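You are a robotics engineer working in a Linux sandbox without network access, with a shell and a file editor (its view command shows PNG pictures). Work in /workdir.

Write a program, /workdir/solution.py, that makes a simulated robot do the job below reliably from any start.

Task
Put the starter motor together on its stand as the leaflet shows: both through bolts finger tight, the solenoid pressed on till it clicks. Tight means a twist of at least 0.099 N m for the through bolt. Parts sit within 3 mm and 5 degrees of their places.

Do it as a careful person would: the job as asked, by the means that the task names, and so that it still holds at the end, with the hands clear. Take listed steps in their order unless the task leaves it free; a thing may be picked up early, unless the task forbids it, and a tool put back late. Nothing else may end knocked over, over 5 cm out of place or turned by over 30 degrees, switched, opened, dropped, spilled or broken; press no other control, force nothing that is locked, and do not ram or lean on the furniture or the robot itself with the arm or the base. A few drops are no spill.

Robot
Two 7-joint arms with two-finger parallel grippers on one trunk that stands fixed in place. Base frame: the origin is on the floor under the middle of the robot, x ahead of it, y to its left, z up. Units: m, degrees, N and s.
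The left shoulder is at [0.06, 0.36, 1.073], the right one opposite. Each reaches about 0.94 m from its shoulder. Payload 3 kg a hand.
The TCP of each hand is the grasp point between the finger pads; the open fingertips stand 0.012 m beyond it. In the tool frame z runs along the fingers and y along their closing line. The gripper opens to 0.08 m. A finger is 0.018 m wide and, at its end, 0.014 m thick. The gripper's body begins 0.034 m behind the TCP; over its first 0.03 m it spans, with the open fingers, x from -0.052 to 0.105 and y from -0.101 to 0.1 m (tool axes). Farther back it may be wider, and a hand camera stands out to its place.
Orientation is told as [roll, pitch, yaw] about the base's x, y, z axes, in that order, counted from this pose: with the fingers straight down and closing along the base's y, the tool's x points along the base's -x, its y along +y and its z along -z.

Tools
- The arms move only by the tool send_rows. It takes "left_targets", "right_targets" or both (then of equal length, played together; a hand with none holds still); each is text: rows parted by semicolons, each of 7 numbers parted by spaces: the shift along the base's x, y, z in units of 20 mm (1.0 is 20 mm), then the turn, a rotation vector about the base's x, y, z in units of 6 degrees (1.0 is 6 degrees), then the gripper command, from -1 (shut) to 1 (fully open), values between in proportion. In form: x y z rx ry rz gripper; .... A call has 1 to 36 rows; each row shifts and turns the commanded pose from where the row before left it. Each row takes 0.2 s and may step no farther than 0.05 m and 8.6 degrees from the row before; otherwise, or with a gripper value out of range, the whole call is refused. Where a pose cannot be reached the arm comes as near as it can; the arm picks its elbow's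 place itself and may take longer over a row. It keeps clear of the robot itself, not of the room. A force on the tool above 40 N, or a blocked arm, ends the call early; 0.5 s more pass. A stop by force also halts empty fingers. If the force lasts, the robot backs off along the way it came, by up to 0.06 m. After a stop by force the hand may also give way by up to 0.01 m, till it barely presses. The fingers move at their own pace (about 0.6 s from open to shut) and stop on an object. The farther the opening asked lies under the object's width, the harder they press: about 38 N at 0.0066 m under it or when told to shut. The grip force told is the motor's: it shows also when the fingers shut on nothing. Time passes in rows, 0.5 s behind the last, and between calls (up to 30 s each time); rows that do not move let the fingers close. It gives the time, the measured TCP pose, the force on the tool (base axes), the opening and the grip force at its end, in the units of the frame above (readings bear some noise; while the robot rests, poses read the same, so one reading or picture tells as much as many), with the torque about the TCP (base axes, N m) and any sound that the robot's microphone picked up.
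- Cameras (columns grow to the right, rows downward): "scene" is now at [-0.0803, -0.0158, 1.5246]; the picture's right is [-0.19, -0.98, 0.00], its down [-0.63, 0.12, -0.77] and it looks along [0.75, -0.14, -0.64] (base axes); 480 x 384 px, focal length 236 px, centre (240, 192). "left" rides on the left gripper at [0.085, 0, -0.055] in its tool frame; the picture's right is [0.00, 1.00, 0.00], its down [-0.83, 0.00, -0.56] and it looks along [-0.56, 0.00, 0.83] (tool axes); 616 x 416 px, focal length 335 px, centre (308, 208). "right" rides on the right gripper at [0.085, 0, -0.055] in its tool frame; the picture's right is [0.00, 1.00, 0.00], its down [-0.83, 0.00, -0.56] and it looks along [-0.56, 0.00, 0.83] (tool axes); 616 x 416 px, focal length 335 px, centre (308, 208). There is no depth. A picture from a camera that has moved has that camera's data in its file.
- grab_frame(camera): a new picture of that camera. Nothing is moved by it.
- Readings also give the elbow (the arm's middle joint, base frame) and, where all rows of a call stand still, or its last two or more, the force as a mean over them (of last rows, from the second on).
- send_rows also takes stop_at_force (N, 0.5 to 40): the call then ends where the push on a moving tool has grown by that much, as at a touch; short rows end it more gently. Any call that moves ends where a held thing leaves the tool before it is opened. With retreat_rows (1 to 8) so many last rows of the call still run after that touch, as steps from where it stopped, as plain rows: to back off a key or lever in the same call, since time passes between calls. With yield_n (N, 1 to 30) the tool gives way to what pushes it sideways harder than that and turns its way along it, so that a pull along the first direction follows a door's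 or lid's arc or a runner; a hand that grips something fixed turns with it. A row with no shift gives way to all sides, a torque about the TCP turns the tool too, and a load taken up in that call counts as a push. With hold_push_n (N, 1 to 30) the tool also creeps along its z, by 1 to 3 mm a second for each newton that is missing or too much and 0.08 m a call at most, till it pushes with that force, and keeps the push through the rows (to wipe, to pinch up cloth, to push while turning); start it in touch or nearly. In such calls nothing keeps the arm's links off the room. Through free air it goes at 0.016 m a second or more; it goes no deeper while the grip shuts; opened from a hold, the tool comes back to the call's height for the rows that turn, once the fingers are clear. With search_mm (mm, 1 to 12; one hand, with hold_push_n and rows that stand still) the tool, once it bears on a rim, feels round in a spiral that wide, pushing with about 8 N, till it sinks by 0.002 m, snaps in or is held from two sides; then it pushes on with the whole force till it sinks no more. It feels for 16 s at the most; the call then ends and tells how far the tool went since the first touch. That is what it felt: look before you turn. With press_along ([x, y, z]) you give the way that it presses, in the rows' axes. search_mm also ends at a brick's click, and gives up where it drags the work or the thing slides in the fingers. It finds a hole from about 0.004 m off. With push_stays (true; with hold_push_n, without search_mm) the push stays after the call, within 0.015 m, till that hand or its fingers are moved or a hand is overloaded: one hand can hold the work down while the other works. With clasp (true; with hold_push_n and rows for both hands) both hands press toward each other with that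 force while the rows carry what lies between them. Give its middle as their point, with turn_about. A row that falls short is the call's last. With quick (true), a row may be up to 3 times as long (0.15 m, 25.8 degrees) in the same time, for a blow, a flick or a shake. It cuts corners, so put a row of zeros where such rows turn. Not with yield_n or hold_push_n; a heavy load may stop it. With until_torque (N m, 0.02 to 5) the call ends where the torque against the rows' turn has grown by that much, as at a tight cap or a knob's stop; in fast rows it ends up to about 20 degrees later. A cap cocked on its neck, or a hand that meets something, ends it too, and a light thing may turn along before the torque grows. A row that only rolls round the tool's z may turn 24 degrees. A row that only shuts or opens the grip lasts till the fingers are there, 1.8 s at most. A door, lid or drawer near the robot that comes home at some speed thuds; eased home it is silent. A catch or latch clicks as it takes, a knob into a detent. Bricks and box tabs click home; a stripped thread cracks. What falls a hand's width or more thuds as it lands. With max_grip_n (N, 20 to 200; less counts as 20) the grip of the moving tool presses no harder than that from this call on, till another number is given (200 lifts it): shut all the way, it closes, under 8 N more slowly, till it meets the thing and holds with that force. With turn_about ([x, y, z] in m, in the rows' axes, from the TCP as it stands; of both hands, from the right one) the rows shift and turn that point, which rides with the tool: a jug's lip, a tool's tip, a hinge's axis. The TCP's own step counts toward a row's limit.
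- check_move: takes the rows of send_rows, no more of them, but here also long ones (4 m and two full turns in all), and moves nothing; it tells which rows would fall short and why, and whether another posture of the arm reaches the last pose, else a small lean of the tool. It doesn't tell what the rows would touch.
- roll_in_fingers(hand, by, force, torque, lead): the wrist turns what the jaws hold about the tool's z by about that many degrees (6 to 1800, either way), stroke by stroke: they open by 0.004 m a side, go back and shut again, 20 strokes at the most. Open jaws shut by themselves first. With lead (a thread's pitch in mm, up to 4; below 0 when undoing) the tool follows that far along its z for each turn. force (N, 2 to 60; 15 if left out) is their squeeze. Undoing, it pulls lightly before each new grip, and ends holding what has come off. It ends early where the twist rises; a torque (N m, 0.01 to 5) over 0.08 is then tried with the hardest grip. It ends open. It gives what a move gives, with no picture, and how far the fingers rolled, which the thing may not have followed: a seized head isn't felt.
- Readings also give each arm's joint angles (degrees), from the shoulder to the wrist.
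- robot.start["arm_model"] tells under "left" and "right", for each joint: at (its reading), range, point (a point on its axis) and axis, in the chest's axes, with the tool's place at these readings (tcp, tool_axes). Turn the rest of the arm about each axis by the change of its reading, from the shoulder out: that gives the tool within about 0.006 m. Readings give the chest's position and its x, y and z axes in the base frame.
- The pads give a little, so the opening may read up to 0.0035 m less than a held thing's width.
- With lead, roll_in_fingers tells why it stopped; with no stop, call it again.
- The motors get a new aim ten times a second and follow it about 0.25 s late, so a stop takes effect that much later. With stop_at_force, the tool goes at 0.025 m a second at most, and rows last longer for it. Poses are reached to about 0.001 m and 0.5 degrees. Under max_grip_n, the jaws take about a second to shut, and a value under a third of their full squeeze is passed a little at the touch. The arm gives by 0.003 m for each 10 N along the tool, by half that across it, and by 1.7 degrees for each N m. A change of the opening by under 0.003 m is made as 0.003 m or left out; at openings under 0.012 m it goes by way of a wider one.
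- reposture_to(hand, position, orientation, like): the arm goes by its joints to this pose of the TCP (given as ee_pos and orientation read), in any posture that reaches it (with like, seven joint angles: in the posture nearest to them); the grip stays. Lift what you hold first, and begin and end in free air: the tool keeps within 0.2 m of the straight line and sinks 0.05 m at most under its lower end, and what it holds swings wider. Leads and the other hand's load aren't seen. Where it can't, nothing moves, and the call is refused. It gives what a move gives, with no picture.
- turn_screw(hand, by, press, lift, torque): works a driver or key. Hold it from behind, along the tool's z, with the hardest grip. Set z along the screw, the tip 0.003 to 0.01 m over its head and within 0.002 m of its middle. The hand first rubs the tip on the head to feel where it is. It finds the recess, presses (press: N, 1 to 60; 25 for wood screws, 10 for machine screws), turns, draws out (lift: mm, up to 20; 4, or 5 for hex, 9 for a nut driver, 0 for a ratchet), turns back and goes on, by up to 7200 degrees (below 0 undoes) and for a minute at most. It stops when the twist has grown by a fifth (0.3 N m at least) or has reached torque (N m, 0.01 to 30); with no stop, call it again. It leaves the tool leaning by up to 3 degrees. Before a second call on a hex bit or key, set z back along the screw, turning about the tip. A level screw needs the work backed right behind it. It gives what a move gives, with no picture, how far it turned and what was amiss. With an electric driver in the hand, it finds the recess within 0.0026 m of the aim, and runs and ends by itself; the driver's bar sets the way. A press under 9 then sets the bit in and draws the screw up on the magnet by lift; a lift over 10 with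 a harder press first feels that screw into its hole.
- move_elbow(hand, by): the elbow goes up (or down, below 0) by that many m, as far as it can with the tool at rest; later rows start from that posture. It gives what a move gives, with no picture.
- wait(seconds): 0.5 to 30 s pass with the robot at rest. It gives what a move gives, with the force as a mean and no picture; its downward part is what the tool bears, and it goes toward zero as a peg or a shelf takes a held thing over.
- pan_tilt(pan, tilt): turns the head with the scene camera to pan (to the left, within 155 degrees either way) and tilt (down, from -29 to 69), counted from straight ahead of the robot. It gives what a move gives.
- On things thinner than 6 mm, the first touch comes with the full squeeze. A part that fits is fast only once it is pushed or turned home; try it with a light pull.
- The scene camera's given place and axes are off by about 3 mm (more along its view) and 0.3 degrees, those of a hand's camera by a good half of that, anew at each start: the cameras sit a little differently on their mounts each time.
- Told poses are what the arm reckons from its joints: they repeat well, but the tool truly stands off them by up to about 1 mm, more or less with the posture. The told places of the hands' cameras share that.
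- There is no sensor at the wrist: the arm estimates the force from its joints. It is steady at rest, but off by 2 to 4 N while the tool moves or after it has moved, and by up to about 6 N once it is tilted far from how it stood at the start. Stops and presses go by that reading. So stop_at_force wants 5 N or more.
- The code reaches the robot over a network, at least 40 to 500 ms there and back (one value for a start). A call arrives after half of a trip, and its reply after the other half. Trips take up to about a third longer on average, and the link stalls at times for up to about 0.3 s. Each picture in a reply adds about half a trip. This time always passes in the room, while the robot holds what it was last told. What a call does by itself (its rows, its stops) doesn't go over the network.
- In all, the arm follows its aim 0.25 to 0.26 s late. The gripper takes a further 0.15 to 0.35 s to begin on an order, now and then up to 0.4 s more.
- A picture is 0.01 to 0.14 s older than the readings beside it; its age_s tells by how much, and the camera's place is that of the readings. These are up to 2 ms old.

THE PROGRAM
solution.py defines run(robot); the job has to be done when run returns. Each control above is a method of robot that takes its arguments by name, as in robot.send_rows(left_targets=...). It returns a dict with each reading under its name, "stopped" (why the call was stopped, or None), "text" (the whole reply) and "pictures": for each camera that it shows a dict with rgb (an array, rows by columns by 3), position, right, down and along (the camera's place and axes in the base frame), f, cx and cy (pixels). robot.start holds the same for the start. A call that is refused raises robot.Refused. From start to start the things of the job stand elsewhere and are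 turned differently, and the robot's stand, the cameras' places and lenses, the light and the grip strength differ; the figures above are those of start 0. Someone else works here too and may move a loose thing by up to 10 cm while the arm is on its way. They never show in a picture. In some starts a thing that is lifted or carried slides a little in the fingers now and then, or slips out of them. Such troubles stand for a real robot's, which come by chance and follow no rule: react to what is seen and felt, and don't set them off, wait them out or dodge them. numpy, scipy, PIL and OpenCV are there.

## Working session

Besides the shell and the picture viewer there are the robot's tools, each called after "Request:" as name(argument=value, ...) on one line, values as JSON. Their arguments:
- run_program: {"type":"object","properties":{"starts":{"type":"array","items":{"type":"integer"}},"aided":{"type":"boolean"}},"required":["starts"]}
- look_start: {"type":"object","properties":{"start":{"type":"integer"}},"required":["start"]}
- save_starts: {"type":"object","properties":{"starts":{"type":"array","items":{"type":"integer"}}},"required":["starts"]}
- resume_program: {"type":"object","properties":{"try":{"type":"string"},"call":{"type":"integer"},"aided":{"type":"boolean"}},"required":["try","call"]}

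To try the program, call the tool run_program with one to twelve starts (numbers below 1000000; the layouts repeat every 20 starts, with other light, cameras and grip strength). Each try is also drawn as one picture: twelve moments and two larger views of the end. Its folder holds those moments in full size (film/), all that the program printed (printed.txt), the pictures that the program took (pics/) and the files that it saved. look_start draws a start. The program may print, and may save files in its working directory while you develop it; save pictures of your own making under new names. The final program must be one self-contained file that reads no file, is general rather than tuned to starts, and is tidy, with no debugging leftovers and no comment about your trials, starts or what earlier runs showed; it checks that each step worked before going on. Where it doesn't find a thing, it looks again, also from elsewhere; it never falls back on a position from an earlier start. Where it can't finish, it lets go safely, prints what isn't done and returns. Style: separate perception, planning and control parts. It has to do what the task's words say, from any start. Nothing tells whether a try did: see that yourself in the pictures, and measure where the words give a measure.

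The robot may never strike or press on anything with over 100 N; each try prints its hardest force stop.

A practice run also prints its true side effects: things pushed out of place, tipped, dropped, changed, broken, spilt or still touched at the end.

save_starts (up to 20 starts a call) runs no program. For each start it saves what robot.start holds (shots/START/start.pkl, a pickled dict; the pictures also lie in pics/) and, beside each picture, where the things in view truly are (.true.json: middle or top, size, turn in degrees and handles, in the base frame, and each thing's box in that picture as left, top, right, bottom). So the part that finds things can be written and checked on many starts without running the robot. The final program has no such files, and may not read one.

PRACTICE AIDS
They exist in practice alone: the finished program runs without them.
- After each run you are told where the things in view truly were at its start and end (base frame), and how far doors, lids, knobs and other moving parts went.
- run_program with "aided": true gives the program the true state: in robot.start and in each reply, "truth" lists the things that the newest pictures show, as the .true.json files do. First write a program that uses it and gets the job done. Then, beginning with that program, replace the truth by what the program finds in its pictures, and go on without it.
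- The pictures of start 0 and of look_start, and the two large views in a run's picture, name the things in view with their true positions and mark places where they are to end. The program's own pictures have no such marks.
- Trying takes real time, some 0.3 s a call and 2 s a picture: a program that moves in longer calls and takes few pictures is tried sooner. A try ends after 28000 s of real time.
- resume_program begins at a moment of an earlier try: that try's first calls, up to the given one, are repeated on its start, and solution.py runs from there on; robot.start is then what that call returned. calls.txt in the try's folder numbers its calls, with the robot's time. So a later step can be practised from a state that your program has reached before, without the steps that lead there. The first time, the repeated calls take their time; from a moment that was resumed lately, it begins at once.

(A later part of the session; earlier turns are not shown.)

```bash
cd /workdir && cat src/f_job.py
```

```text
# =============================================================================
# The job
# =============================================================================

TOUCH = 8.0
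PRESS = 30.0
BOLT_TORQUE = 0.15
IDLE_TURNING = 3400.0
YAW_TOLERANCE = 3.0
PIN_PLAY = 4.0
FEELING_RADIUS = 1.0 * MM
TWIST_LIMIT = 50.0


class Unfinished(Exception):
    """The job cannot be taken any further."""


@dataclass
class Load:
    """A part in a hand: the transfer that it is on, its pose in the tool frame, and where it rested before."""
    plan: Transfer
    held: Pose
    origin: Pose = None

    def tool_for(self, pose):
        return pose @ self.held.inverse()


class Job:
    def __init__(self, robot):
        self.link = Link(robot)
        self.hands = [Hand(self.link, side) for side in ("left", "right")]
        self.bench = Bench()
        self.load = None
        self.unfound = set()
        self.failed_grips = []
        self.straightened = []
        self.nudged = set()
        self.bolts_tight = False

    # ---- Moving about -------------------------------------------------------

    def travel(self, hand, goal):
        """Takes a hand, with what it carries, to the goal clear of everything known."""
        points = hand_points(max(hand.opening, hand.jaws))
        part = self.load.plan.part if self.load and self.load.plan.hand is hand else None
        if part:
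            points = np.concatenate([points, self.load.held.apply(part.shape.skin)])
        route = plan_route(hand.aim, goal, hand.shoulder, points, Obstacles(self.bench, part), bool(part))
        route = dev_drop(self, hand, part, route)  #DEV
        if hand.glide(*route, step=0.025 if part else 0.04):
            raise Setback("the hand was stopped on its way")

    def reach(self, hand, goal):
        """Travels to a goal that has to be met."""
        for _ in range(2):
            self.travel(hand, goal)
            if hand.stands_at(goal, 4 * MM):
                return
        raise Setback("the arm does not reach")

    def lift_clear(self, hand, height):
        """Takes an empty hand straight up toward a height and opens it on its next move."""
        if hand.aim.p[2] < height - 0.03:
            hand.glide(hand.aim.raised(min(height - hand.aim.p[2], 0.12)), settle=0)
        hand.jaws = FULL_OPENING

    def park(self, hand):
        rest = Pose([0.5, 0.45 * np.sign(hand.shoulder[1]), 1.05], TOOL_DOWN)
        if np.linalg.norm(hand.aim.p - rest.p) > 0.02:
            self.lift_clear(hand, rest.p[2])
            self.travel(hand, rest)
        if hand.twist > TWIST_LIMIT / 2:
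            hand.untwist()

    def make_room(self, hand):
        self.park(self.hands[hand is self.hands[0]])

    def nearest_hand(self, place):
        return min(self.hands, key=lambda hand: flat_distance(hand.shoulder, place))

    # ---- Looking ------------------------------------------------------------

    def look_from(self, tool, hand=None):
        hand = hand or min(self.hands, key=lambda option: stretch(option.shoulder, tool))
        self.make_room(hand)
        if hand.twist > TWIST_LIMIT:
            self.park(hand)
        self.lift_clear(hand, tool.p[2])
        self.travel(hand, tool)
        return hand.look()

    def close_views(self, place, distance, turns, hand=None):
        hand, obstacles = hand or self.nearest_hand(place), Obstacles(self.bench)
        return [self.look_from(close_lookout(place, distance, hand, turn, obstacles), hand) for turn in turns]

    def find_stand(self):
        space = grid(([1, 0, 0], 0.22, 0.012), ([0, 1, 0], 0.45, 0.012), (UP, 0.1, 0.02)) + [0.7, -0.1, 0.82]
        views = []
        for wide in (False, True):
            views += [self.look_from(tool) for tool in stand_lookouts(wide)]
            fit = find_housing(space, views)
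            dev_found(self.bench.housing, fit)  #DEV
            if fit:
                self.bench.housing.pose = fit.pose
                fit = measure_housing(fit.pose, self.close_views(fit.pose.p, 0.14, (-40, 40)))
                dev_found(self.bench.housing, fit)  #DEV
                self.bench.housing.pose = fit.pose if fit.support > GOOD_FIT else None
            if self.bench.housing.pose:
                return
        raise Unfinished("the nose housing was not found")

    def inspect(self, part, place):
        """Looks closely at a place from three sides; returns whether the part lies there."""
        return self.bench.identify(part, place, self.close_views(place, 0.13, (-60, 0, 60)))

    def confirm(self, part):
        """Makes sure from close by that a part is where a look from afar has put it."""
        if not part.astray and not part.installed:
            place = part.middle
            views = self.close_views(place, 0.13, (-60, 0, 60))
            part.lose()
            self.bench.identify(part, place, views)
            raise Setback("it is hard to get at and has been looked at again")

    def inspect_seat(self, part):
        """Looks closely at a part's seat from three sides; returns whether the part is there."""
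        views = self.close_views(self.bench.seat(part).p + UP * part.shape.height, 0.09, (-50, 0, 50))
        part.lose()
        return self.bench.search_seat(part, views)

    def sought(self, wanted):
        """The missing parts that are wanted now or have newly gone."""
        return [part for part in self.bench.missing() if part in wanted or part not in self.unfound]

    def survey(self, wanted):
        """Looks over the bench for the parts that are sought."""
        bench = self.bench
        for part in wanted:
            if not part.pose and part.astray and flat_distance(part.last_place, bench.seat(part).p) < 0.03:
                self.inspect_seat(part)
        for wide in (False, True):
            if self.sought(wanted):
                views = [self.look_from(tool) for tool in bench_lookouts(bench, wide)]
                bench.audit(views)
                bench.search(views)
            for part in self.sought(wanted):
                if part.astray or wide:
                    any(self.inspect(part, place) for place in bench.likely_places(part, views))
        for part in wanted:
            if part.astray and not part.pose:
                self.inspect_seat(part)
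        hopeless, self.unfound = self.unfound & set(wanted), set(bench.missing())
        if hopeless & self.unfound:
            raise Unfinished(f"the {wanted[0].name} is nowhere to be found")

    def measure_yaw(self, part, hand):
        """Measures from above how a standing part is turned; returns whether it was seen."""
        views = self.close_views(part.pose.apply(UP * part.shape.height), 0.06, (-40, 40), hand)
        return self.bench.remeasure(part, views, 5 * MM, (3.0, 3.0, 0.5, 0.0, 0.0, 5.0), any_yaw=True) > GOOD_FIT

    # ---- Taking and putting -------------------------------------------------

    def choose(self, parts):
        """The most promising transfer that the arms can follow and whose grip has not failed before."""
        for plan in plan_steps(parts, self.bench, self.hands):
            if any(plan.grips_like(failed) for failed in self.failed_grips):
                continue
            if plan.part not in parts:
                self.confirm(parts[0])
            self.make_room(plan.hand)
            if plan.onward:
                self.park(plan.hand)
            if all(leg.hand.can_follow(*leg.outline()) for leg in (plan, plan.onward) if leg):
                dev_plan(plan)  #DEV
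                return plan
        self.confirm(parts[0])
        self.nudge(parts[0])
        raise Unfinished(f"no hand can get at the {parts[0].name}")

    def approach(self, plan):
        """Brings the hand over the part and makes sure that nothing there has been moved; gives the plan fitted to it."""
        part, hand, bench, before = plan.part, plan.hand, self.bench, plan.part.pose
        overview = lookout(bench, 0.63, (part.middle[1] + bench.housing.pose.p[1]) / 2)
        if bench.audit([self.look_from(overview, hand if stretch(hand.shoulder, overview) < ARM_REACH else None)]):
            raise Setback("something has been moved")
        standing = part.pose.tilt < STANDING_TILT
        if part.keyed and standing and not part.installed:
            self.measure_yaw(part, hand)
        hover = plan.pick.shifted(plan.back * HOVER)
        self.make_room(hand)
        self.lift_clear(hand, hover.p[2])
        self.reach(hand, hover)
        views = [hand.look()]
        tilt = 1.0 if part.rack and standing else 0.0
        support = bench.remeasure(part, views, 8 * MM, (3.0, 3.0, 0.4, tilt, tilt, 0.0 if standing else 3.0))
        if support <= (POOR_FIT if part.installed else GOOD_FIT):
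            part.lose()
        if bench.audit(views) or not part.pose:
            raise Setback("something has been moved")
        return plan.following(before, part.pose)

    def close_on(self, plan):
        """Brings the open fingers round the part and closes them; gives the part's pose in the tool frame."""
        part, hand, start = plan.part, plan.hand, plan.hand.aim
        hand.set_jaws(plan.width + JAW_MARGIN)
        if not hand.feel(plan.pick.shifted(plan.back * 0.03), TOUCH):
            hand.feel(plan.pick, TOUCH)
        arrived = hand.stands_at(plan.pick, 2.5 * MM)
        if arrived:
            hand.set_jaws(0.0)
        dev_note("grip", dev_mm(hand.pose.p - plan.pick.p), dev_mm(plan.width), hand.opening, hand.reading("gripper_force"), hand.force)  #DEV
        if not arrived or abs(hand.opening - plan.width) > 3.5 * MM:
            self.failed_grips.append(plan)
            hand.set_jaws(max(plan.width, hand.opening * arrived) + JAW_MARGIN)
            hand.feel(start, 2 * TOUCH)
            raise Setback("the jaws did not close on it" if arrived else "the fingers met something on their way in")
        held = hand.pose.inverse() @ part.pose
        if part.shape is BOLT:
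            held = held @ upright((0, 0, 0), wrap(bearing(held.R[1]) - 90.0, BOLT.period))
        return held

    def pick(self, plan):
        part, hand = plan.part, plan.hand
        try:
            self.load = Load(plan, self.close_on(plan), part.pose)
        except Setback:
            part.lose()
            raise
        if hand.feel(hand.aim.shifted(plan.back * (part.rack + 0.006)), 2 * TOUCH):
            self.failed_grips.append(plan)
            self.let_go(plan.back)
            # A bolt in its seat that withstands a pull has taken its thread.
            part.installed = part.shape is BOLT and flat_distance(plan.pick.p, self.bench.seat(part).p) < 5 * MM
            raise Setback("it does not come free")

    def check_load(self):
        if self.load.plan.hand.opening < self.load.plan.width / 2:
            raise Dropped("the fingers are empty")

    def hand_over(self, plan):
        """Passes the held part to the other hand; gives that hand's transfer."""
        part, giver, taker = plan.part, plan.hand, plan.onward.hand
        self.reach(giver, plan.place)
        part.pose = expected = plan.place @ self.load.held
        self.reach(taker, plan.onward.pick.shifted(plan.onward.back * STANDOFF))
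        self.check_load()
        views = [giver.look(), taker.look()]
        fit = measure_loose(part.shape, expected, views)
        dev_fit("meeting", part, fit, views[0], expected); dev_fit("meeting", part, fit, views[1], expected)  #DEV
        if fit.support < POOR_FIT:
            raise Setback("it sits askew in the fingers")
        part.pose, self.load.held = fit.pose, giver.pose.inverse() @ fit.pose
        onward = plan.onward.following(expected, part.pose)
        self.load = Load(onward, self.close_on(onward))
        giver.set_jaws(giver.opening + RELEASE_MARGIN)
        giver.feel(giver.aim.advanced(-STANDOFF), 2 * TOUCH)
        self.park(giver)
        return onward

    def let_go(self, back):
        """Opens the fingers and draws the hand back in the direction given."""
        hand, self.load = self.load.plan.hand, None
        hand.set_jaws(hand.opening + RELEASE_MARGIN)
        hand.glide(hand.aim.shifted(back * HOVER), step=0.02)

    def put_down(self, tool, back=UP):
        """Lowers the held part till it rests, at about this tool pose."""
        part, hand, held = self.load.plan.part, self.load.plan.hand, self.load.held
        self.reach(hand, tool.shifted(back * (part.rack + 0.015)))
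        self.check_load()
        hand.feel(tool.shifted(back * -0.008), TOUCH)
        dev_note("put down", dev_mm(hand.pose.p - tool.p), hand.force)  #DEV
        part.pose = hand.pose @ held
        part.lose()
        self.let_go(-hand.aim.R[:, 2])

    def put_back(self):
        """Returns the held part to where it was taken from, or lays it on the table if it came from the other hand."""
        load, bench = self.load, self.bench
        part, hand = load.plan.part, load.plan.hand
        self.make_room(hand)
        if load.origin:
            self.put_down(load.tool_for(load.origin), load.plan.back)
            return
        part.pose, obstacles = hand.pose @ load.held, Obstacles(bench, part)
        spots = free_spots(part, bench, obstacles, hand.pose.p, bench.housing.pose.p)
        for plan in plan_set_downs([replace(load.plan, pick=hand.pose)], spots, obstacles, 90.0 * bool(part.rack), 90.0):
            self.put_down(plan.place)

    def recover(self, setback):
        """Gets both hands empty and free after a setback."""
        if self.load and not isinstance(setback, Dropped):
            with suppress(Setback):
                self.put_back()
        if self.load:
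            part, hand = self.load.plan.part, self.load.plan.hand
            with suppress(Setback):
                self.check_load()
                hand.feel(hand.aim.raised(self.bench.table - hand.aim.p[2]), TOUCH)
            part.pose = hand.pose @ self.load.held
            part.lose()
            self.let_go(UP)

    # ---- Seating ------------------------------------------------------------

    def sight_load(self):
        """Measures how the part sits in the fingers; returns the view."""
        load, part = self.load, self.load.plan.part
        self.check_load()
        view = load.plan.hand.look()
        fit = measure_held(part, load.held, view)
        dev_fit("held", part, fit, view, view.tool @ load.held)  #DEV
        if fit.support < POOR_FIT:
            raise Setback("it sits askew in the fingers")
        part.pose, load.held = fit.pose, view.tool.inverse() @ fit.pose
        return view

    def aim_at_seat(self, plan):
        """The pose in which the held part is to end, from the part and its base as they are seen now."""
        part, bench = plan.part, self.bench
        bench.remeasure(part.base, [self.sight_load()], 4 * MM, (2.0, 2.0, 0.7, 0.2, 0.2, 1.0))
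        seat = upright(bench.seat(part).p, part.pose.yaw + bench.misturn(part))
        if part.shape is CARRIER: seat = upright(seat.p, seat.yaw + DEV_TWIST * (-1) ** int(abs(self.link.robot.start["left_ee_pos"][0]) * 1e4))  #DEV
        tool = self.load.tool_for(seat.raised(part.short))
        if Obstacles(bench, part).clearances(tool.apply(hand_points(part.width))).min() < -1.5 * MM:
            raise Setback("it has slid too far in the fingers")
        return seat

    def feel_in(self, goal):
        """Lowers the held part to this tool pose, trying a little to each side if it is held up; returns whether it got there."""
        hand, part = self.load.plan.hand, self.load.plan.part
        for offset in (0 * UP, *circle(FEELING_RADIUS, 0.0, 4)):
            if offset.any():
                hand.move(Pose([*(goal.p + offset)[:2], hand.pose.p[2] + 3 * MM], goal.R), step=0.004)
            hand.feel(goal.shifted(offset).raised(0.0 if part.short else -0.006), TOUCH)
            dev_note("down", bool(self.link.readings["stopped"]), dev_mm(hand.pose.p - goal.p), hand.force, hand.opening)  #DEV
            dev_truth(self, part)  #DEV
            if hand.pose.p[2] - goal.p[2] < 2 * MM:
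                return hand.pose.p[2] - goal.p[2] > -2 * MM
            hand.look()  #DEV
        return False

    def lower(self, plan):
        """Brings the held part down to where it is let go; returns the pose of its seat."""
        load, hand, part = self.load, plan.hand, plan.part
        self.reach(hand, plan.place.raised(rise_over_seat(part)))
        for _ in range(3):
            seat = self.aim_at_seat(plan)
            mouth = Pose(part.base.pose.apply(part.seat), seat.R).raised(part.entry + 0.004)
            for _ in range(3):
                hand.glide(load.tool_for(mouth), step=0.015)
                self.sight_load()
                if np.linalg.norm(part.pose.p - mouth.p) < 0.8 * MM:
                    break
            goal = load.tool_for(seat.raised(part.short))
            if self.feel_in(goal):
                return seat
            hand.feel(goal.raised(rise_over_seat(part)), 2 * TOUCH)
        raise Setback("it does not go into its seat")

    def needs_steering(self, base):
        """Whether a part is a carrier that is still bare and has turned as it dropped into the ring."""
        bare = not any(part.installed for part in self.bench.parts if part.base is base)
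        return base.shape is CARRIER and bare and abs(self.bench.misturn(base)) > YAW_TOLERANCE

    def steer_carrier(self, plan):
        """Turns the carrier as in the leaflet by the planet that is held on a pin, and lets go; gives the planet's seat."""
        planet, carrier, hand = plan.part, plan.part.base, plan.hand
        angle = self.bench.misturn(carrier)
        dev_note("   carrier misturn", round(angle, 1))  #DEV
        pushed = planet.pose.turned(about_z(angle + np.sign(angle) * PIN_PLAY), carrier.pose.p)
        hand.feel(hand.aim.shifted(pushed.p - planet.pose.p), TOUCH)
        self.let_go(UP)
        carrier.pose = upright(carrier.pose.p, carrier.pose.yaw + angle)
        planet.pose = self.bench.seat(planet)
        self.measure_yaw(carrier, hand)
        return self.bench.seat(planet)

    def nudge(self, part):
        """Presses lightly, and only once, on a part that is caught over its seat."""
        if part in self.nudged or flat_distance(part.middle, self.bench.seat(part).p) > part.shape.radius:
            return
        self.nudged.add(part)
        for plan in plan_nudges(part, self.bench, self.hands)[:1]:
            dev_plan(plan)  #DEV
            self.make_room(plan.hand)
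            plan.hand.jaws = 0.0
            self.reach(plan.hand, plan.pick.raised(part.entry + 0.02))
            plan.hand.feel(plan.pick, TOUCH)
            dev_note("nudged", dev_mm(plan.hand.pose.p - plan.pick.p), plan.hand.force)  #DEV
            plan.hand.glide(plan.hand.aim.raised(HOVER), step=0.02)
            self.inspect_seat(part)
            raise Setback("it was caught over its seat and has been pressed on")

    def check_installed(self, part, seat, hand):
        """Makes sure that a part that has been let go lies in its seat and is turned as in the leaflet."""
        part.pose = seat
        if part.shape is BOLT or not self.bench.check_seat(part, seat, [hand.look()]):
            self.inspect_seat(part)
        dev_truth(self, part, *[part.base] * (part.shape is PLANET))  #DEV
        if not part.installed:
            raise Setback("it is not in its seat")
        if part.keyed and not self.link.heard("snap") and self.measure_yaw(part, hand):
            if abs(self.bench.misturn(part)) > YAW_TOLERANCE and not part.short and self.straightened.count(part) < 2:
                self.straightened.append(part)
                part.installed = False
                raise Setback("it is not turned as in the leaflet")

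    def carry_out(self, plan):
        plan = self.approach(plan)
        self.pick(plan)
        if plan.onward:
            plan = self.hand_over(plan)
        if plan.aside:
            self.put_down(plan.place)
            self.inspect(plan.part, plan.part.last_place)
        else:
            seat = plan.part.pose = self.lower(plan)
            if self.needs_steering(plan.part.base):
                seat = self.steer_carrier(plan)
            else:
                self.let_go(UP)
            self.check_installed(plan.part, seat, plan.hand)

    @contextmanager
    def attempt(self, part):
        """Work on a part that may fail and be taken up again."""
        dev_note("=====", part.name, self.link.readings["time_s"])  #DEV
        try:
            yield
        except Setback as setback:
            print(f"{part.name}: {setback}; trying again.")
            dev_setback(self, part)  #DEV
            self.recover(setback)

    def install(self, parts):
        """Puts in parts of one kind, in any order."""
        for _ in range(10 + 3 * len(parts)):
            with self.attempt(parts[0]):
                self.survey(parts)
                at_hand = [part for part in parts if part.pose and not part.installed]
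                if at_hand:
                    self.carry_out(self.choose(at_hand))
            if all(part.installed for part in parts):
                return
        raise Unfinished(f"the {parts[0].name} could not be put in")

    def press_on(self, part):
        """Presses a part that sits on its seat down till it clicks."""
        for _ in range(4):
            if not part.installed:
                self.install([part])
            if self.link.heard("snap"):
                return
            with self.attempt(part):
                plan = self.approach(self.choose([part]))
                self.close_on(plan)
                for _ in range(2):
                    if not self.link.heard("snap"):
                        plan.hand.press_down(PRESS)
                plan.hand.set_jaws(plan.width + RELEASE_MARGIN)
                plan.hand.glide(plan.hand.aim.raised(HOVER), step=0.02)
                dev_truth(self, part)  #DEV
        if not self.link.heard("snap"):
            raise Unfinished(f"the {part.name} does not click")

    # ---- The through bolts --------------------------------------------------

    def turn_bolt(self, bolt):
        """Turns a bolt some way in, a little only once its head nears the ear; gives (stood tight, angle turned)."""
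        hand, bench = self.nearest_hand(bolt.pose.p), self.bench
        heading = bearing(bolt.pose.p - hand.shoulder)
        self.make_room(hand)
        hand.jaws = 0.05
        self.reach(hand, top_grip(bolt, bolt.pose, heading, 0.0).raised(0.04))
        views = [hand.look()]
        bench.remeasure(bolt.base, views, 4 * MM, (2.0, 2.0, 0.7, 0.2, 0.2, 2.0))
        height = bench.find_head(bolt, views)
        if height is None:
            raise Setback("its head is not seen")
        grip = top_grip(bolt, bolt.pose, heading, 0.0)
        hand.set_jaws(bolt.width + JAW_MARGIN)
        hand.feel(grip, TOUCH)
        result = False, 0.0
        if hand.stands_at(grip, 2.5 * MM):
            result = hand.roll(np.clip((height + THREAD_TRAVEL - 0.6 * MM) / THREAD_PITCH * 360, 180, 900), BOLT_TORQUE)
        hand.glide(hand.aim.raised(0.04))
        dev_truth(self, bolt, bolt.base)  #DEV
        return result

    def tighten(self, bolts):
        """Screws the bolts down by turns, so that the end cover stays level, till both stand tight."""
        tight_in_a_row, turned = 0, dict.fromkeys(bolts, 0.0)
        for bolt in bolts * 40:
            tight, angle = False, 0.0
            if turned[bolt] > IDLE_TURNING:
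                print(f"{bolt.name}: its thread has not caught; putting it in again.")
                bolt.installed, turned[bolt] = False, 0.0
                self.install([bolt])
            with self.attempt(bolt):
                tight, angle = self.turn_bolt(bolt)
            turned[bolt] = 0.0 if tight else turned[bolt] + abs(angle)
            tight_in_a_row = 0 if not tight else tight_in_a_row + 1 if abs(angle) < 45 else 1
            if tight_in_a_row == len(bolts):
                self.bolts_tight = True
                return
        raise Unfinished("the through bolts do not get tight")

    # ---- The whole job ------------------------------------------------------

    def assemble(self):
        if not DEV_RESUME: self.find_stand()  #DEV
        #FINAL self.find_stand()
        for shape, parts in groupby(self.bench.parts, key=lambda part: part.shape):
            parts = list(parts)
            if all(part.installed for part in parts) and shape not in (BOLT, SOLENOID): continue  #DEV
            dev_snap(self)  #DEV
            if shape is DEV_UNTIL: return  #DEV
            self.install(parts)
            if shape is BOLT:
                dev_snap(self)  #DEV
                if DEV_SKIP: self.bolts_tight = True; continue  #DEV
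                self.tighten(parts)
            if shape is SOLENOID:
                self.press_on(parts[0])

    def left_undone(self):
        undone = [f"{part.name} not in place" for part in self.bench.parts if not part.installed]
        undone += ["through bolts not tight"] * (not self.bolts_tight)
        return undone + ["solenoid not clicked home"] * (not self.link.heard("snap"))

    def clear_hands(self):
        with suppress(Setback, self.link.robot.Refused):
            self.recover(None)
        for hand in self.hands:
            with suppress(Setback, self.link.robot.Refused):
                self.park(hand)


def run(robot):
    job = Job(robot)
    try:
        job.assemble()
    except (Unfinished, Setback) as trouble:
        print(f"Stopped: {trouble}.")
    except Exception as fault:
        print(f"Stopped by a fault: {fault!r}.")
        raise  #DEV
    job.clear_hands()
    undone = job.left_undone()
    print(f"Not done: {', '.join(undone)}." if undone else "The starter motor is assembled.")
```

```bash
cd /workdir && cat src/c_world.py src/e_control.py src/z_dev.py; cat resume.py
```

```text
GOOD_FIT, POOR_FIT = 0.4, 0.28


class Bench:
    """What is known of the things on the bench, kept up to date from pictures."""

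    def __init__(self):
        self.housing, self.parts = leaflet()
        self.racks = []
        self.clear_table = np.zeros((0, 3))

    @property
    def table(self):
        return self.housing.pose.p[2] - TABLE_UNDER_HOUSING

    def known(self, *without):
        return [part for part in (self.housing, *self.parts, *self.racks) if part.pose and part not in without]

    def loose(self):
        return [part for part in self.known() if not part.installed]

    def missing(self):
        """The parts whose place is unknown, those that are easiest to tell first."""
        return sorted((part for part in self.parts if not part.pose),
                      key=lambda part: (bool(part.rack) and part.shape is not ARMATURE, -part.shape.radius))

    def placed(self):
        """The shapes whose colours must not be taken for a missing part."""
        return [(part.shape, part.pose) for part in self.known(*self.racks)] + [(LUGS, self.housing.pose)]

    def seat(self, part):
        """Where the part belongs, going by where its base is now."""
        base = upright(part.base.pose.p, self.housing.pose.yaw) if part.shape is BOLT else part.base.pose
        return upright(base.apply(part.seat), self.housing.pose.yaw)

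    def misturn(self, part):
        """The angle by which a part has yet to be turned to stand as in the leaflet."""
        return wrap(self.housing.pose.yaw - part.pose.yaw, part.shape.period) if part.keyed else 0.0

    def blockers(self, part, pose, views):
        """The placed shapes that may hide some of the part, at that pose, from the views."""
        found = []
        for other, view in product(self.known(part), views):
            sight, offset = pose.apply(part.shape.middle) - view.camera.p, other.middle - view.camera.p
            nearest = np.clip(offset @ sight / (sight @ sight), 0.0, 1.0) * sight
            if np.linalg.norm(offset - nearest) < sum(np.hypot(p.shape.radius, p.shape.height / 2) for p in (part, other)):
                found.append(other)
        return [(other.shape, other.pose) for other in dict.fromkeys(found)]

    def area(self, step):
        """Places all over the table's top."""
        return grid(([1, 0, 0], 0.2, step), ([0, 1, 0], 0.56, step)) + self.housing.pose.p - [0.08, 0.0, TABLE_UNDER_HOUSING]

    def find_upright(self, part, area, views):
        """Looks for the part standing at the free places of an area of the table."""
        free = (np.abs(self.housing.pose.local(area)[:, :2]) > STAND_PLATES[0, 2:4]).any(1)
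        for other in self.loose():
            free &= np.linalg.norm((area - other.middle)[:, :2], axis=1) > min(other.shape.radius, other.shape.height / 2)
        return find_standing(part, area[free], views, self.placed()) if free.any() else None

    def note_upright(self, part, pose):
        part.pose = pose
        if part.rack and all(flat_distance(rack.pose.p, pose.p) > 0.015 for rack in self.racks):
            self.racks.append(Part("rack", rack_shape(part.rack), pose=upright(pose.p), installed=True))

    def search(self, views):
        """Notes where the table is bare, and looks for the missing parts that should still be standing."""
        places, patch = self.area(0.012), np.concatenate([circle(0.02, 0.0, 6), circle(0.045, 0.0, 12)])
        self.clear_table = places[Colouring(views, [TABLE_BLUE]).blobs(patch, places) > 0.6]
        for part in self.missing():
            fit = None if part.astray else self.find_upright(part, self.area(0.004), views)
            dev_found(part, fit)  #DEV
            if fit:
                self.note_upright(part, fit.pose)

    def likely_places(self, part, views):
        """Where the views suggest that the middle of a part lies, whichever way up it is."""
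        area = self.area(0.005)
        area = area[area[:, 0] > self.clear_table[:, 0].min(initial=area[:, 0].mean()) - 0.045]
        over_table = (area[:, None] + UP * np.array([[0.006], [0.015], [0.024], [0.033], [0.042]])).reshape(-1, 3)
        over_stand = self.housing.pose.apply(grid(([1, 0, 0], 0.07, 0.007), ([0, 1, 0], 0.1, 0.007), (UP, 0.09, 0.01))) + UP * 0.05
        space = np.concatenate([over_table, over_stand])
        fits = [self.find_upright(part, self.area(0.004), views)]
        fits += [fit for merit, fit in find_fallen(part.shape, space, views, self.placed(), self.table, 6) if merit > 0.08]
        places = []
        for place in (fit.pose.apply(part.shape.middle) for fit in fits if fit):
            if all(np.linalg.norm(place - other) > 0.02 for other in places):
                places.append(place)
        dev_note("   likely", part.name, [dev_mm(place) for place in places])  #DEV
        return places[:4]

    def identify(self, part, place, views):
        """Looks for the part in close views of a place; returns whether it is there."""
        shape, nearby = part.shape, grid(*[(axis, 0.012, 0.004) for axis in np.eye(3)])
        fit = part.rack and self.find_upright(part, nearby[nearby[:, 2] == 0] + [*place[:2], self.table], views)
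        if fit and fit.support > 0.55:
            dev_fit("racked", part, fit, views[0], fit.pose)  #DEV
            self.note_upright(part, fit.pose)
            return True
        for merit, fit in find_fallen(shape, nearby + place, views, self.placed(), self.table, 1)[:1]:
            fit = polish(shape, fit.pose, views, LOOSE_SLACK, 7 * np.eye(3)[:2], self.blockers(part, fit.pose, views))
            dev_fit("close %.2f tilt %.0f" % (merit, fit.pose.tilt), part, fit, views[0], fit.pose)  #DEV
            if merit > 0.3 and fit.support > 0.45:
                pose = flipped(shape, fit.pose) if shape in REVERSIBLE and fit.pose.tilt > 90 else fit.pose
                part.pose = upright(pose.p, pose.yaw) if pose.tilt < 4 and not part.rack else pose
        return bool(part.pose)

    def audit(self, views):
        """Forgets the loose parts that the views should show but do not; returns whether there were any."""
        gone = []
        for part in self.loose():
            others = self.blockers(part, part.pose, views)
            showing = [view for view in views if view.shows(part.pose.apply(part.shape.skin)).all()]
            showing = clearest(showing, part.shape, part.pose, others, 1) if showing else []
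            if showing and colour_share(part.shape, part.pose, showing, others, [TABLE_BLUE]) > 0.15:
                fit = measure_resting(part.shape, part.pose, showing, 4 * MM, others)
                if fit.points > 30 and fit.support < 0.36:
                    dev_fit("GONE", part, fit, showing[0], part.pose)  #DEV
                    gone.append(part)
        for part in gone:
            part.lose()
        return bool(gone)

    def remeasure(self, part, views, reach, slack, any_yaw=False):
        """Updates the pose of a part that should be about where it was, if the views show it well; gives the fit's support."""
        fit = measure_resting(part.shape, part.pose, views, reach, self.blockers(part, part.pose, views), slack, any_yaw)
        dev_fit("yaw" if any_yaw else "base" if part.installed else "hover", part, fit, views[-1], part.pose)  #DEV
        if fit.support > GOOD_FIT:
            part.pose = fit.pose
        return fit.support

    def check_seat(self, part, seat, views):
        """Takes the part as installed if the views show it in its seat; returns whether they do."""
        shape, others = PLANET_TOP_ONLY if part.shape is PLANET else part.shape, self.blockers(part, seat, views)
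        fit = measure_seated(shape, seat, (-3 * MM, part.short + 4 * MM), views, others)
        colour, height = colour_share(shape, fit.pose, views, others, COLOURS[part.shape]), fit.pose.p[2] - seat.p[2]
        dev_fit("seated colour %.2f" % colour, part, fit, views[0], seat)  #DEV
        if part.shape is PLANET:
            # Among the ring's teeth a planet is best told by its brass top with the grey pin showing in the middle.
            middle = colour_share(PIN_POINT_ONLY, fit.pose, views, (), [BRASS])
            seated = colour > max(0.5, middle + 0.25) and height < 4.5 * MM
        else:
            seated = fit.support > 0.34 and fit.support * np.sqrt(colour) > 0.24 and height < 2.8 * MM
        if seated and fit.pose.tilt < 3:
            yaw = self.housing.pose.yaw + (wrap(fit.pose.yaw - self.housing.pose.yaw, part.shape.period) if part.keyed else 0.0)
            part.pose, part.installed = upright(fit.pose.p, yaw), True
        return part.installed

    def find_head(self, bolt, views):
        """Updates the pose of a bolt that hangs in its ear; gives its height over the thread's start, or None."""
        ear = upright(bolt.base.pose.apply(bolt.seat))
        others = self.blockers(bolt, ear, views)
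        fit = measure_head(ear, views, others)
        colour = colour_share(BOLT_HEAD_ONLY, fit.pose, views, others, COLOURS[BOLT])
        dev_fit("head colour %.2f" % colour, bolt, fit, views[0], ear)  #DEV
        if fit.support < GOOD_FIT or colour < 0.3:
            return None
        bolt.pose = upright(fit.pose.apply(UP * BOLT_HEAD) - UP * BOLT_HEAD, fit.pose.yaw)
        return bolt.pose.p[2] - ear.p[2]

    def check_bolt(self, bolt, views):
        """Takes a bolt as installed if the height of its head shows that its end stands in the tapped hole.

        On the rim of the hole it would stand 3 mm higher, and beside the hole it would hang 5 mm lower.
        """
        self.remeasure(bolt.base, views, 3 * MM, (2.0, 2.0, 0.7, 0.2, 0.2, 3.0), any_yaw=True)
        height = self.find_head(bolt, views)
        bolt.installed = height is not None and abs(height) < 2 * MM

    def search_seat(self, part, views):
        """Looks for the part in its seat, and then caught on the way into it; returns whether it is there."""
        seat = self.seat(part)
        others = self.blockers(part, seat, views)
        if part.shape is BOLT:
            self.check_bolt(part, views)
        else:
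            self.check_seat(part, best_yaw(part.shape, seat, views, others) if part.keyed else seat, views)
        if not part.pose:
            fit = find_near_seat(part, seat, views, others)
            part.pose = fit and fit.pose
        return bool(part.pose)


# =============================================================================
# Control
# =============================================================================

MAX_ROWS = 36
EASY_POSTURE = [0.0, -10.0, 0.0, 130.0, 0.0, 55.0, 0.0]


class Setback(Exception):
    """A step went wrong in a way that a fresh attempt may mend."""


class Dropped(Setback):
    """The held part has left the fingers."""


class Link:
    """The robot, its newest readings and the sounds that it has heard."""

    def __init__(self, robot):
        self.robot = robot
        self.readings = robot.start
        self.sounds = []

    def call(self, control, **arguments):
        self.readings = getattr(self.robot, control)(**arguments)
        self.sounds += [line for line in self.readings["text"].splitlines() if line.startswith("heard")]
        return self.readings

    def heard(self, sound):
        return any(sound in line for line in self.sounds)


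class Hand:
    """One arm with its gripper and its camera."""

    def __init__(self, link, side):
        self.link, self.side = link, side
        model = link.readings["arm_model"][side]
        self.shoulder = np.add(model["point"][0], link.readings["chest position"])
        self.aim = self.pose
        self.jaws = self.opening
        self.mounts = []
        self.camera_offsets = []
        self.told_tool(link.readings["pictures"][side])

    def reading(self, name):
        return self.link.readings[f"{self.side}_{name}"]

    @property
    def pose(self):
        turn = Rotation.from_euler("xyz", self.reading("orientation"), degrees=True).as_matrix()
        return Pose(self.reading("ee_pos"), turn @ TOOL_DOWN)

    @property
    def opening(self):
        return self.reading("grip_width")

    @property
    def force(self):
        return np.array(self.reading("wrist_force"))

    @property
    def twist(self):
        """How far the upper arm is rolled from the posture in which the elbow stands over the line to the hand."""
        return abs(self.reading("joint angles")[2])

    def stands_at(self, tool, tolerance):
        return np.linalg.norm(self.pose.p - tool.p) < tolerance and np.linalg.norm(rotation_vector(self.pose.R @ tool.R.T)) < 3.0

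    def told_tool(self, picture):
        """The tool's pose at the time of a picture; the arm may have crept since its last reading."""
        axes = Rotation.from_matrix(np.array([picture[k] for k in ("right", "down", "along")]).T).as_matrix()
        tool = Pose(picture["position"], axes) @ CAMERA.inverse()
        self.camera_offsets.append(tool.p - self.pose.p)
        return tool.shifted(-np.median(self.camera_offsets[-15:], axis=0))

    def picture(self):
        return self.link.robot.grab_frame(camera=self.side)["pictures"][self.side]

    def look(self):
        picture = self.picture()
        tool = self.told_tool(picture)
        if self.opening > FULL_OPENING - 0.0005 and sum(misfit < 0.3 for *_, misfit in self.mounts) < 5:
            shift, roll, misfit = calibrate_mount(picture, self.opening)
            self.mounts.append((*shift, roll, misfit))
        mounts = np.array(self.mounts or [np.zeros(5)])
        mount = np.median(mounts[mounts[:, 4] <= max(0.3, mounts[:, 4].min())], axis=0)
        view = View(picture, tool @ mounted_camera(mount[:3], mount[3]), tool, self.opening)
        dev_view(self, view, picture)  #DEV
        return view

    def rows_through(self, goals, step, turn_step):
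        rows = []
        for start, goal in zip((self.aim, *goals), goals):
            shift, turn = goal.p - start.p, rotation_vector(goal.R @ start.R.T)
            count = int(np.ceil(max(np.linalg.norm(shift) / step, np.linalg.norm(turn) / turn_step, 1)))
            rows += [np.concatenate([shift / 0.02, turn / 6.0]) / count] * count
        return rows

    def text(self, rows):
        grip = np.clip(2 * self.jaws / FULL_OPENING - 1, -1, 1)
        return "; ".join(" ".join(f"{value:.4f}" for value in (*row, grip)) for row in rows)

    def send(self, rows, **options):
        """Plays the rows; returns why they were stopped, or None."""
        for first in range(0, len(rows), MAX_ROWS):
            batch = rows[first:first + MAX_ROWS]
            start = self.aim
            stopped = self.link.call("send_rows", **{f"{self.side}_targets": self.text(batch)}, **options)["stopped"]
            for row in batch:
                self.aim = Pose(self.aim.p + 0.02 * row[:3], rotation(6.0 * row[3:]) @ self.aim.R)
            if stopped and "on the row's line" in stopped:
                line = unit(self.aim.p - start.p)
                self.aim = Pose(start.p + line * ((self.pose.p - start.p) @ line), self.aim.R)
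            elif stopped:
                self.aim = self.pose
            if stopped and "left the tool" in stopped:
                raise Dropped("it slipped out of the fingers")
            if stopped:
                return stopped
        return None

    def can_follow(self, *goals):
        """Whether the arm could take the tool through the poses; nothing moves."""
        reply = self.link.robot.check_move(**{f"{self.side}_targets": self.text(self.rows_through(goals, 1.0, 180.0))})
        dev_note("   check", self.side, reply["text"][:200])  #DEV
        return "fall short" not in reply["text"]

    def move(self, *goals, step=0.04, settle=0, **options):
        """Moves the tool through the poses on straight lines; returns why it was stopped, or None."""
        return self.send(self.rows_through(goals, step, min(8.0, 300 * step)) + [np.zeros(6)] * settle, **options)

    def glide(self, *goals, settle=3, **options):
        """A move through free air, after which the aim is trimmed to where the tool has come to rest."""
        stopped = self.move(*goals, settle=settle, **options)
        miss = np.linalg.norm(self.pose.p - self.aim.p)
        dev_note("glide", self.side, dev_mm(self.pose.p - self.aim.p), rotation_vector(self.pose.R @ self.aim.R.T).round(1), "J", self.reading("joint angles"), stopped or "")  #DEV
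        self.aim = between(self.aim, self.pose, 0.4 if miss < 2.5 * MM else 1.0)
        return stopped

    def feel(self, goal, force):
        """Moves slowly toward the goal; returns whether something was touched on the way."""
        return self.move(goal, step=0.004, stop_at_force=force) is not None

    def untwist(self):
        """Brings the arm back into its easy posture; the tool has to be in free air, and ends where it is."""
        with suppress(self.link.robot.Refused):
            self.link.call("reposture_to", hand=self.side, position=list(self.reading("ee_pos")),
                           orientation=list(self.reading("orientation")), like=EASY_POSTURE)
            self.aim = self.pose
        dev_note("UNTWIST", self.side, self.reading("joint angles"))  #DEV

    def set_jaws(self, opening):
        self.jaws = min(opening, FULL_OPENING)
        return self.send([np.zeros(6)])

    def press_down(self, force):
        self.send([np.zeros(6)] * 12, hold_push_n=force, press_along=[0, 0, -1])
        self.aim = self.pose
        dev_note("pressed", self.force)  #DEV

    def roll(self, angle, torque):
        """Turns what lies between the jaws clockwise; returns whether the torque was reached, and the angle rolled."""
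        reply = self.link.call("roll_in_fingers", hand=self.side, by=float(angle), force=15, torque=torque,
                               lead=THREAD_PITCH / MM)
        self.aim, self.jaws = self.pose, self.opening
        dev_note("rolled", angle, reply["stopped"], reply["time_s"], {k: v for k, v in reply.items() if "roll" in k})  #DEV
        return "rose to the torque" in (reply["stopped"] or ""), reply.get("fingers rolled", angle)


import pickle, time, traceback
DEV = dict(log=[], n=0, truth={}, ims=[], snaps={}, T=[])
_out = open('out.txt', 'w')
_print = print
def print(*a): _print(*a, file=_out, flush=True)
def dev_note(*a): print(*a)
def dev_cand(*a): pass
def dev_mm(v): return (np.asarray(v) * 1e3).round(1)
def dev_found(part, fit): print('  found', part.name, fit and (dev_mm(fit.pose.p), round(fit.pose.yaw, 1), round(fit.support, 2)))
def dev_view(hand, view, picture):
    DEV['log'].append(dict(side=hand.side, pic={k: cv2.imencode('.png', np.asarray(v))[1] if k == 'rgb' else v for k, v in picture.items() if k in ('rgb', 'f', 'cx', 'cy')}, tool=(view.tool.p, view.tool.R),
                           cam=(view.camera.p, view.camera.R), opening=view.opening, fits=[], truth=list(DEV.get('last', [])), call=DEV['n']))
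    view.index = len(DEV['log']) - 1
def dev_fit(tag, part, fit, view, before):
    c = part.shape.middle if part.shape is not BOLT or tag == 'held' else UP * .13
    print('  fit', view.index, tag, part.name, 'moved', dev_mm(fit.pose.apply(c) - before.apply(c)), rotation_vector(fit.pose.R @ before.R.T).round(1),
          'sup %.2f/%d' % (fit.support, fit.points), 'at', dev_mm(fit.pose.p), 'yaw %.1f' % fit.pose.yaw)
    DEV['log'][view.index]['fits'].append(dict(tag=tag, name=part.name, pose=(fit.pose.p, fit.pose.R), before=(before.p, before.R), support=fit.support))
def dev_truth(job, *parts, everywhere=False):
    for t in DEV.get('last', []):
        if t['name'] in [p.name for p in parts] and (everywhere or flat_distance(t['centre'], (.77, -.13)) < .07): print('  TRUTH', t['name'], t['centre'], t['foot_top_z'], 'yaw', t['yaw'], 'tilt', t['tilt'])
def dev_setback(job, part):
    if time.time() - DEV['t0'] > DEV_CAP: raise Unfinished('dev time cap')
    print('SETBACK at call', DEV['n'], [(h.side, dev_mm(h.pose.p), h.opening) for h in job.hands]); dev_truth(job, part, everywhere=True)
_call = Link.call
def _logged(self, control, **a):
    r = _call(self, control, **a)
    ex = [l for l in r['text'].split('\n') if l.split(':')[0] not in self.robot.start and 'joints allow' not in l and 'mean force' not in l and 'as much as was asked' not in l and 'stops so far' not in l]
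    if ex: print('   TEXT', ex)
    DEV['last'] = r.get('truth', [])
    return r
Link.call = _logged
class Counted:
    def __init__(self, robot): self._r = robot; self.start = robot.start; self.Refused = robot.Refused
    def __getattr__(self, name):
        def f(**a):
            DEV['n'] += 1
            return getattr(self._r, name)(**a)
        return f
def dev_snap(job):
    P = lambda p: None if p is None else (p.p, p.R); b = job.bench
    DEV['snaps'][DEV['n']] = dict(parts=[(P(p.pose), p.installed, p.rack) for p in (b.housing, *b.parts)], racks=[(r.pose.p, r.shape.height) for r in b.racks],
        clear=b.clear_table, hands=[(P(h.aim), h.jaws, list(h.mounts), list(h.camera_offsets)) for h in job.hands])
    print('SNAP at call', DEV['n'], 'real %.0f' % (time.time() - DEV['t0']))
_init = Job.__init__
def _resumed(job, robot):
    import base64
    S, call, model = pickle.loads(base64.b64decode(DEV_RESUME))
    robot.start = dict(robot.start, arm_model=model); robot.start['pictures'] = dict.fromkeys(('left', 'right'))
    told = Hand.told_tool; Hand.told_tool = lambda *a: None
    _init(job, robot); Hand.told_tool = told; b = job.bench
    for p, (pose, inst, rack) in zip((b.housing, *b.parts), S['parts']): p.pose, p.installed, p.rack = pose and Pose(*pose), inst, rack
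    b.racks = [Part('rack', rack_shape(h), pose=upright(p), installed=True) for p, h in S['racks']]
    for h, (aim, jaws, mounts, offs) in zip(job.hands, S['hands']): h.aim, h.jaws, h.mounts, h.camera_offsets = Pose(*aim), jaws, mounts, offs
    DEV['n'] = call; b.clear_table = S.get('clear', b.clear_table)
def dev_plan(plan):
    for p in (plan, plan.onward):
        if p: print('plan', p.part.name, 'tilt %.0f' % p.part.pose.tilt, p.hand.side, 'pick', dev_mm(p.pick.p), p.pick.R[:, 2].round(2), 'swing %.0f' % swing(p.hand.shoulder, p.pick), 'w', dev_mm(p.width),
                    'place', dev_mm(p.place.p), p.place.R[:, 2].round(2), 'swing %.0f' % swing(p.hand.shoulder, p.place), 'cost %.0f' % p.cost, 'ASIDE' * p.aside, 'ONWARD' * bool(p.onward), 'real %.0f' % (time.time() - DEV['t0']))
def dev_drop(job, hand, part, route):
    if not part or not DEV_DROPS: return route
    if 'rng' not in DEV:
        DEV['rng'] = np.random.default_rng(int(abs(job.link.robot.start['left_ee_pos'][0]) * 1e4) + DEV_SEED)
        DEV['todrop'] = [job.bench.parts[i] for i in DEV['rng'].permutation(15)[:DEV_DROPS]] if isinstance(DEV_DROPS, int) else [p for p in job.bench.parts if p.name in DEV_DROPS]
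        if DEV_PICK: DEV['todrop'] = [DEV['todrop'][i] for i in DEV['rng'].permutation(len(DEV['todrop']))[:DEV_PICK]]
        print('WILL DROP', [p.name for p in DEV['todrop']])
    if part not in DEV['todrop'] or job.load.plan.aside or job.load.plan.onward or not job.load.origin: return route
    DEV['todrop'].remove(part); rng = DEV['rng']
    pts = [hand.aim] + route; L = np.cumsum([np.linalg.norm(b.p - a.p) for a, b in zip(pts, pts[1:])]); d = rng.uniform(*DEV_SHARE) * L[-1]
    i = int(np.searchsorted(L, d)); way = route[:i] + [between(pts[i], pts[i + 1], 1 - (L[i] - d) / (L[i] - (L[i - 1] if i else 0)))]
    rows = hand.rows_through(way, .025, 7.5); k = max(len(rows) - 3, 0)
    hand.send(rows[:k]); hand.jaws = min(part.width + .03, .08)
    try: hand.send(rows[k:] + [np.zeros(6)] * 3)
    except Dropped: pass
    print('FORCED DROP', part.name, 'at', dev_mm((hand.pose @ job.load.held).p), 'share %.2f' % (d / L[-1]))
    hand.glide(hand.aim.raised(.04)); hand.set_jaws(0.)
    raise Dropped('forced')
DEV_DROPS = 0
DEV_PICK = 0
DEV_SHARE = (.15, 1.)
DEV_MISS = False
DEV_CAP = 4200
_feel_in = Job.feel_in
def _missing(job, goal):
    part, hand = job.load.plan.part, job.load.plan.hand
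    if not DEV_MISS or part.shape is not BOLT or 'missed' in DEV or (sum(p.installed for p in job.bench.parts if p.shape is BOLT) != int(abs(job.link.robot.start['left_ee_pos'][1]) * 1e4) % 2): return _feel_in(job, goal)
    DEV['missed'] = True
    if hand.feel(goal.raised(.009), TOUCH): return False
    ear = part.base.pose.apply([part.seat[0], 0, .015]); k = int(abs(job.link.robot.start['left_ee_pos'][2]) * 1e4) % 4
    turn = rotation([(3.6, -3.6, 5.6, -5.6)[k], 0, 0])
    hand.move(goal.raised(.009).turned(turn, ear), step=.002); t = hand.feel(goal.turned(turn, ear), TOUCH)
    print('FORCED MISS', k, t, dev_mm(hand.pose.p - goal.p)); return True
Job.feel_in = _missing
DEV_SEED = 0
DEV_TWIST = 0
DEV_UNTIL = None
DEV_RESUME = None
DEV_SKIP = False
_run = run
def run(robot):
    DEV['t0'] = time.time()
    if DEV_RESUME: Job.__init__ = _resumed
    try: _run(Counted(robot))
    except Exception: print(traceback.format_exc())
    pickle.dump(DEV['log'], open('log.pkl', 'wb')); pickle.dump(DEV['snaps'], open('snaps.pkl', 'wb'))
    print('END real %.0f' % (time.time() - DEV['t0']), 'calls', DEV['n'], 'views', len(DEV['log']))
import sys,pickle,base64,glob
run,call=sys.argv[1],int(sys.argv[2])
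S=pickle.load(open(glob.glob(f'runs/{run}*/snaps.pkl')[0],'rb'))[call]
m=pickle.load(open('shots/0/start.pkl','rb'))['arm_model']
open('solution.py','a').write('\nDEV_RESUME=%r\n'%base64.b64encode(pickle.dumps((S,call,m))))
```

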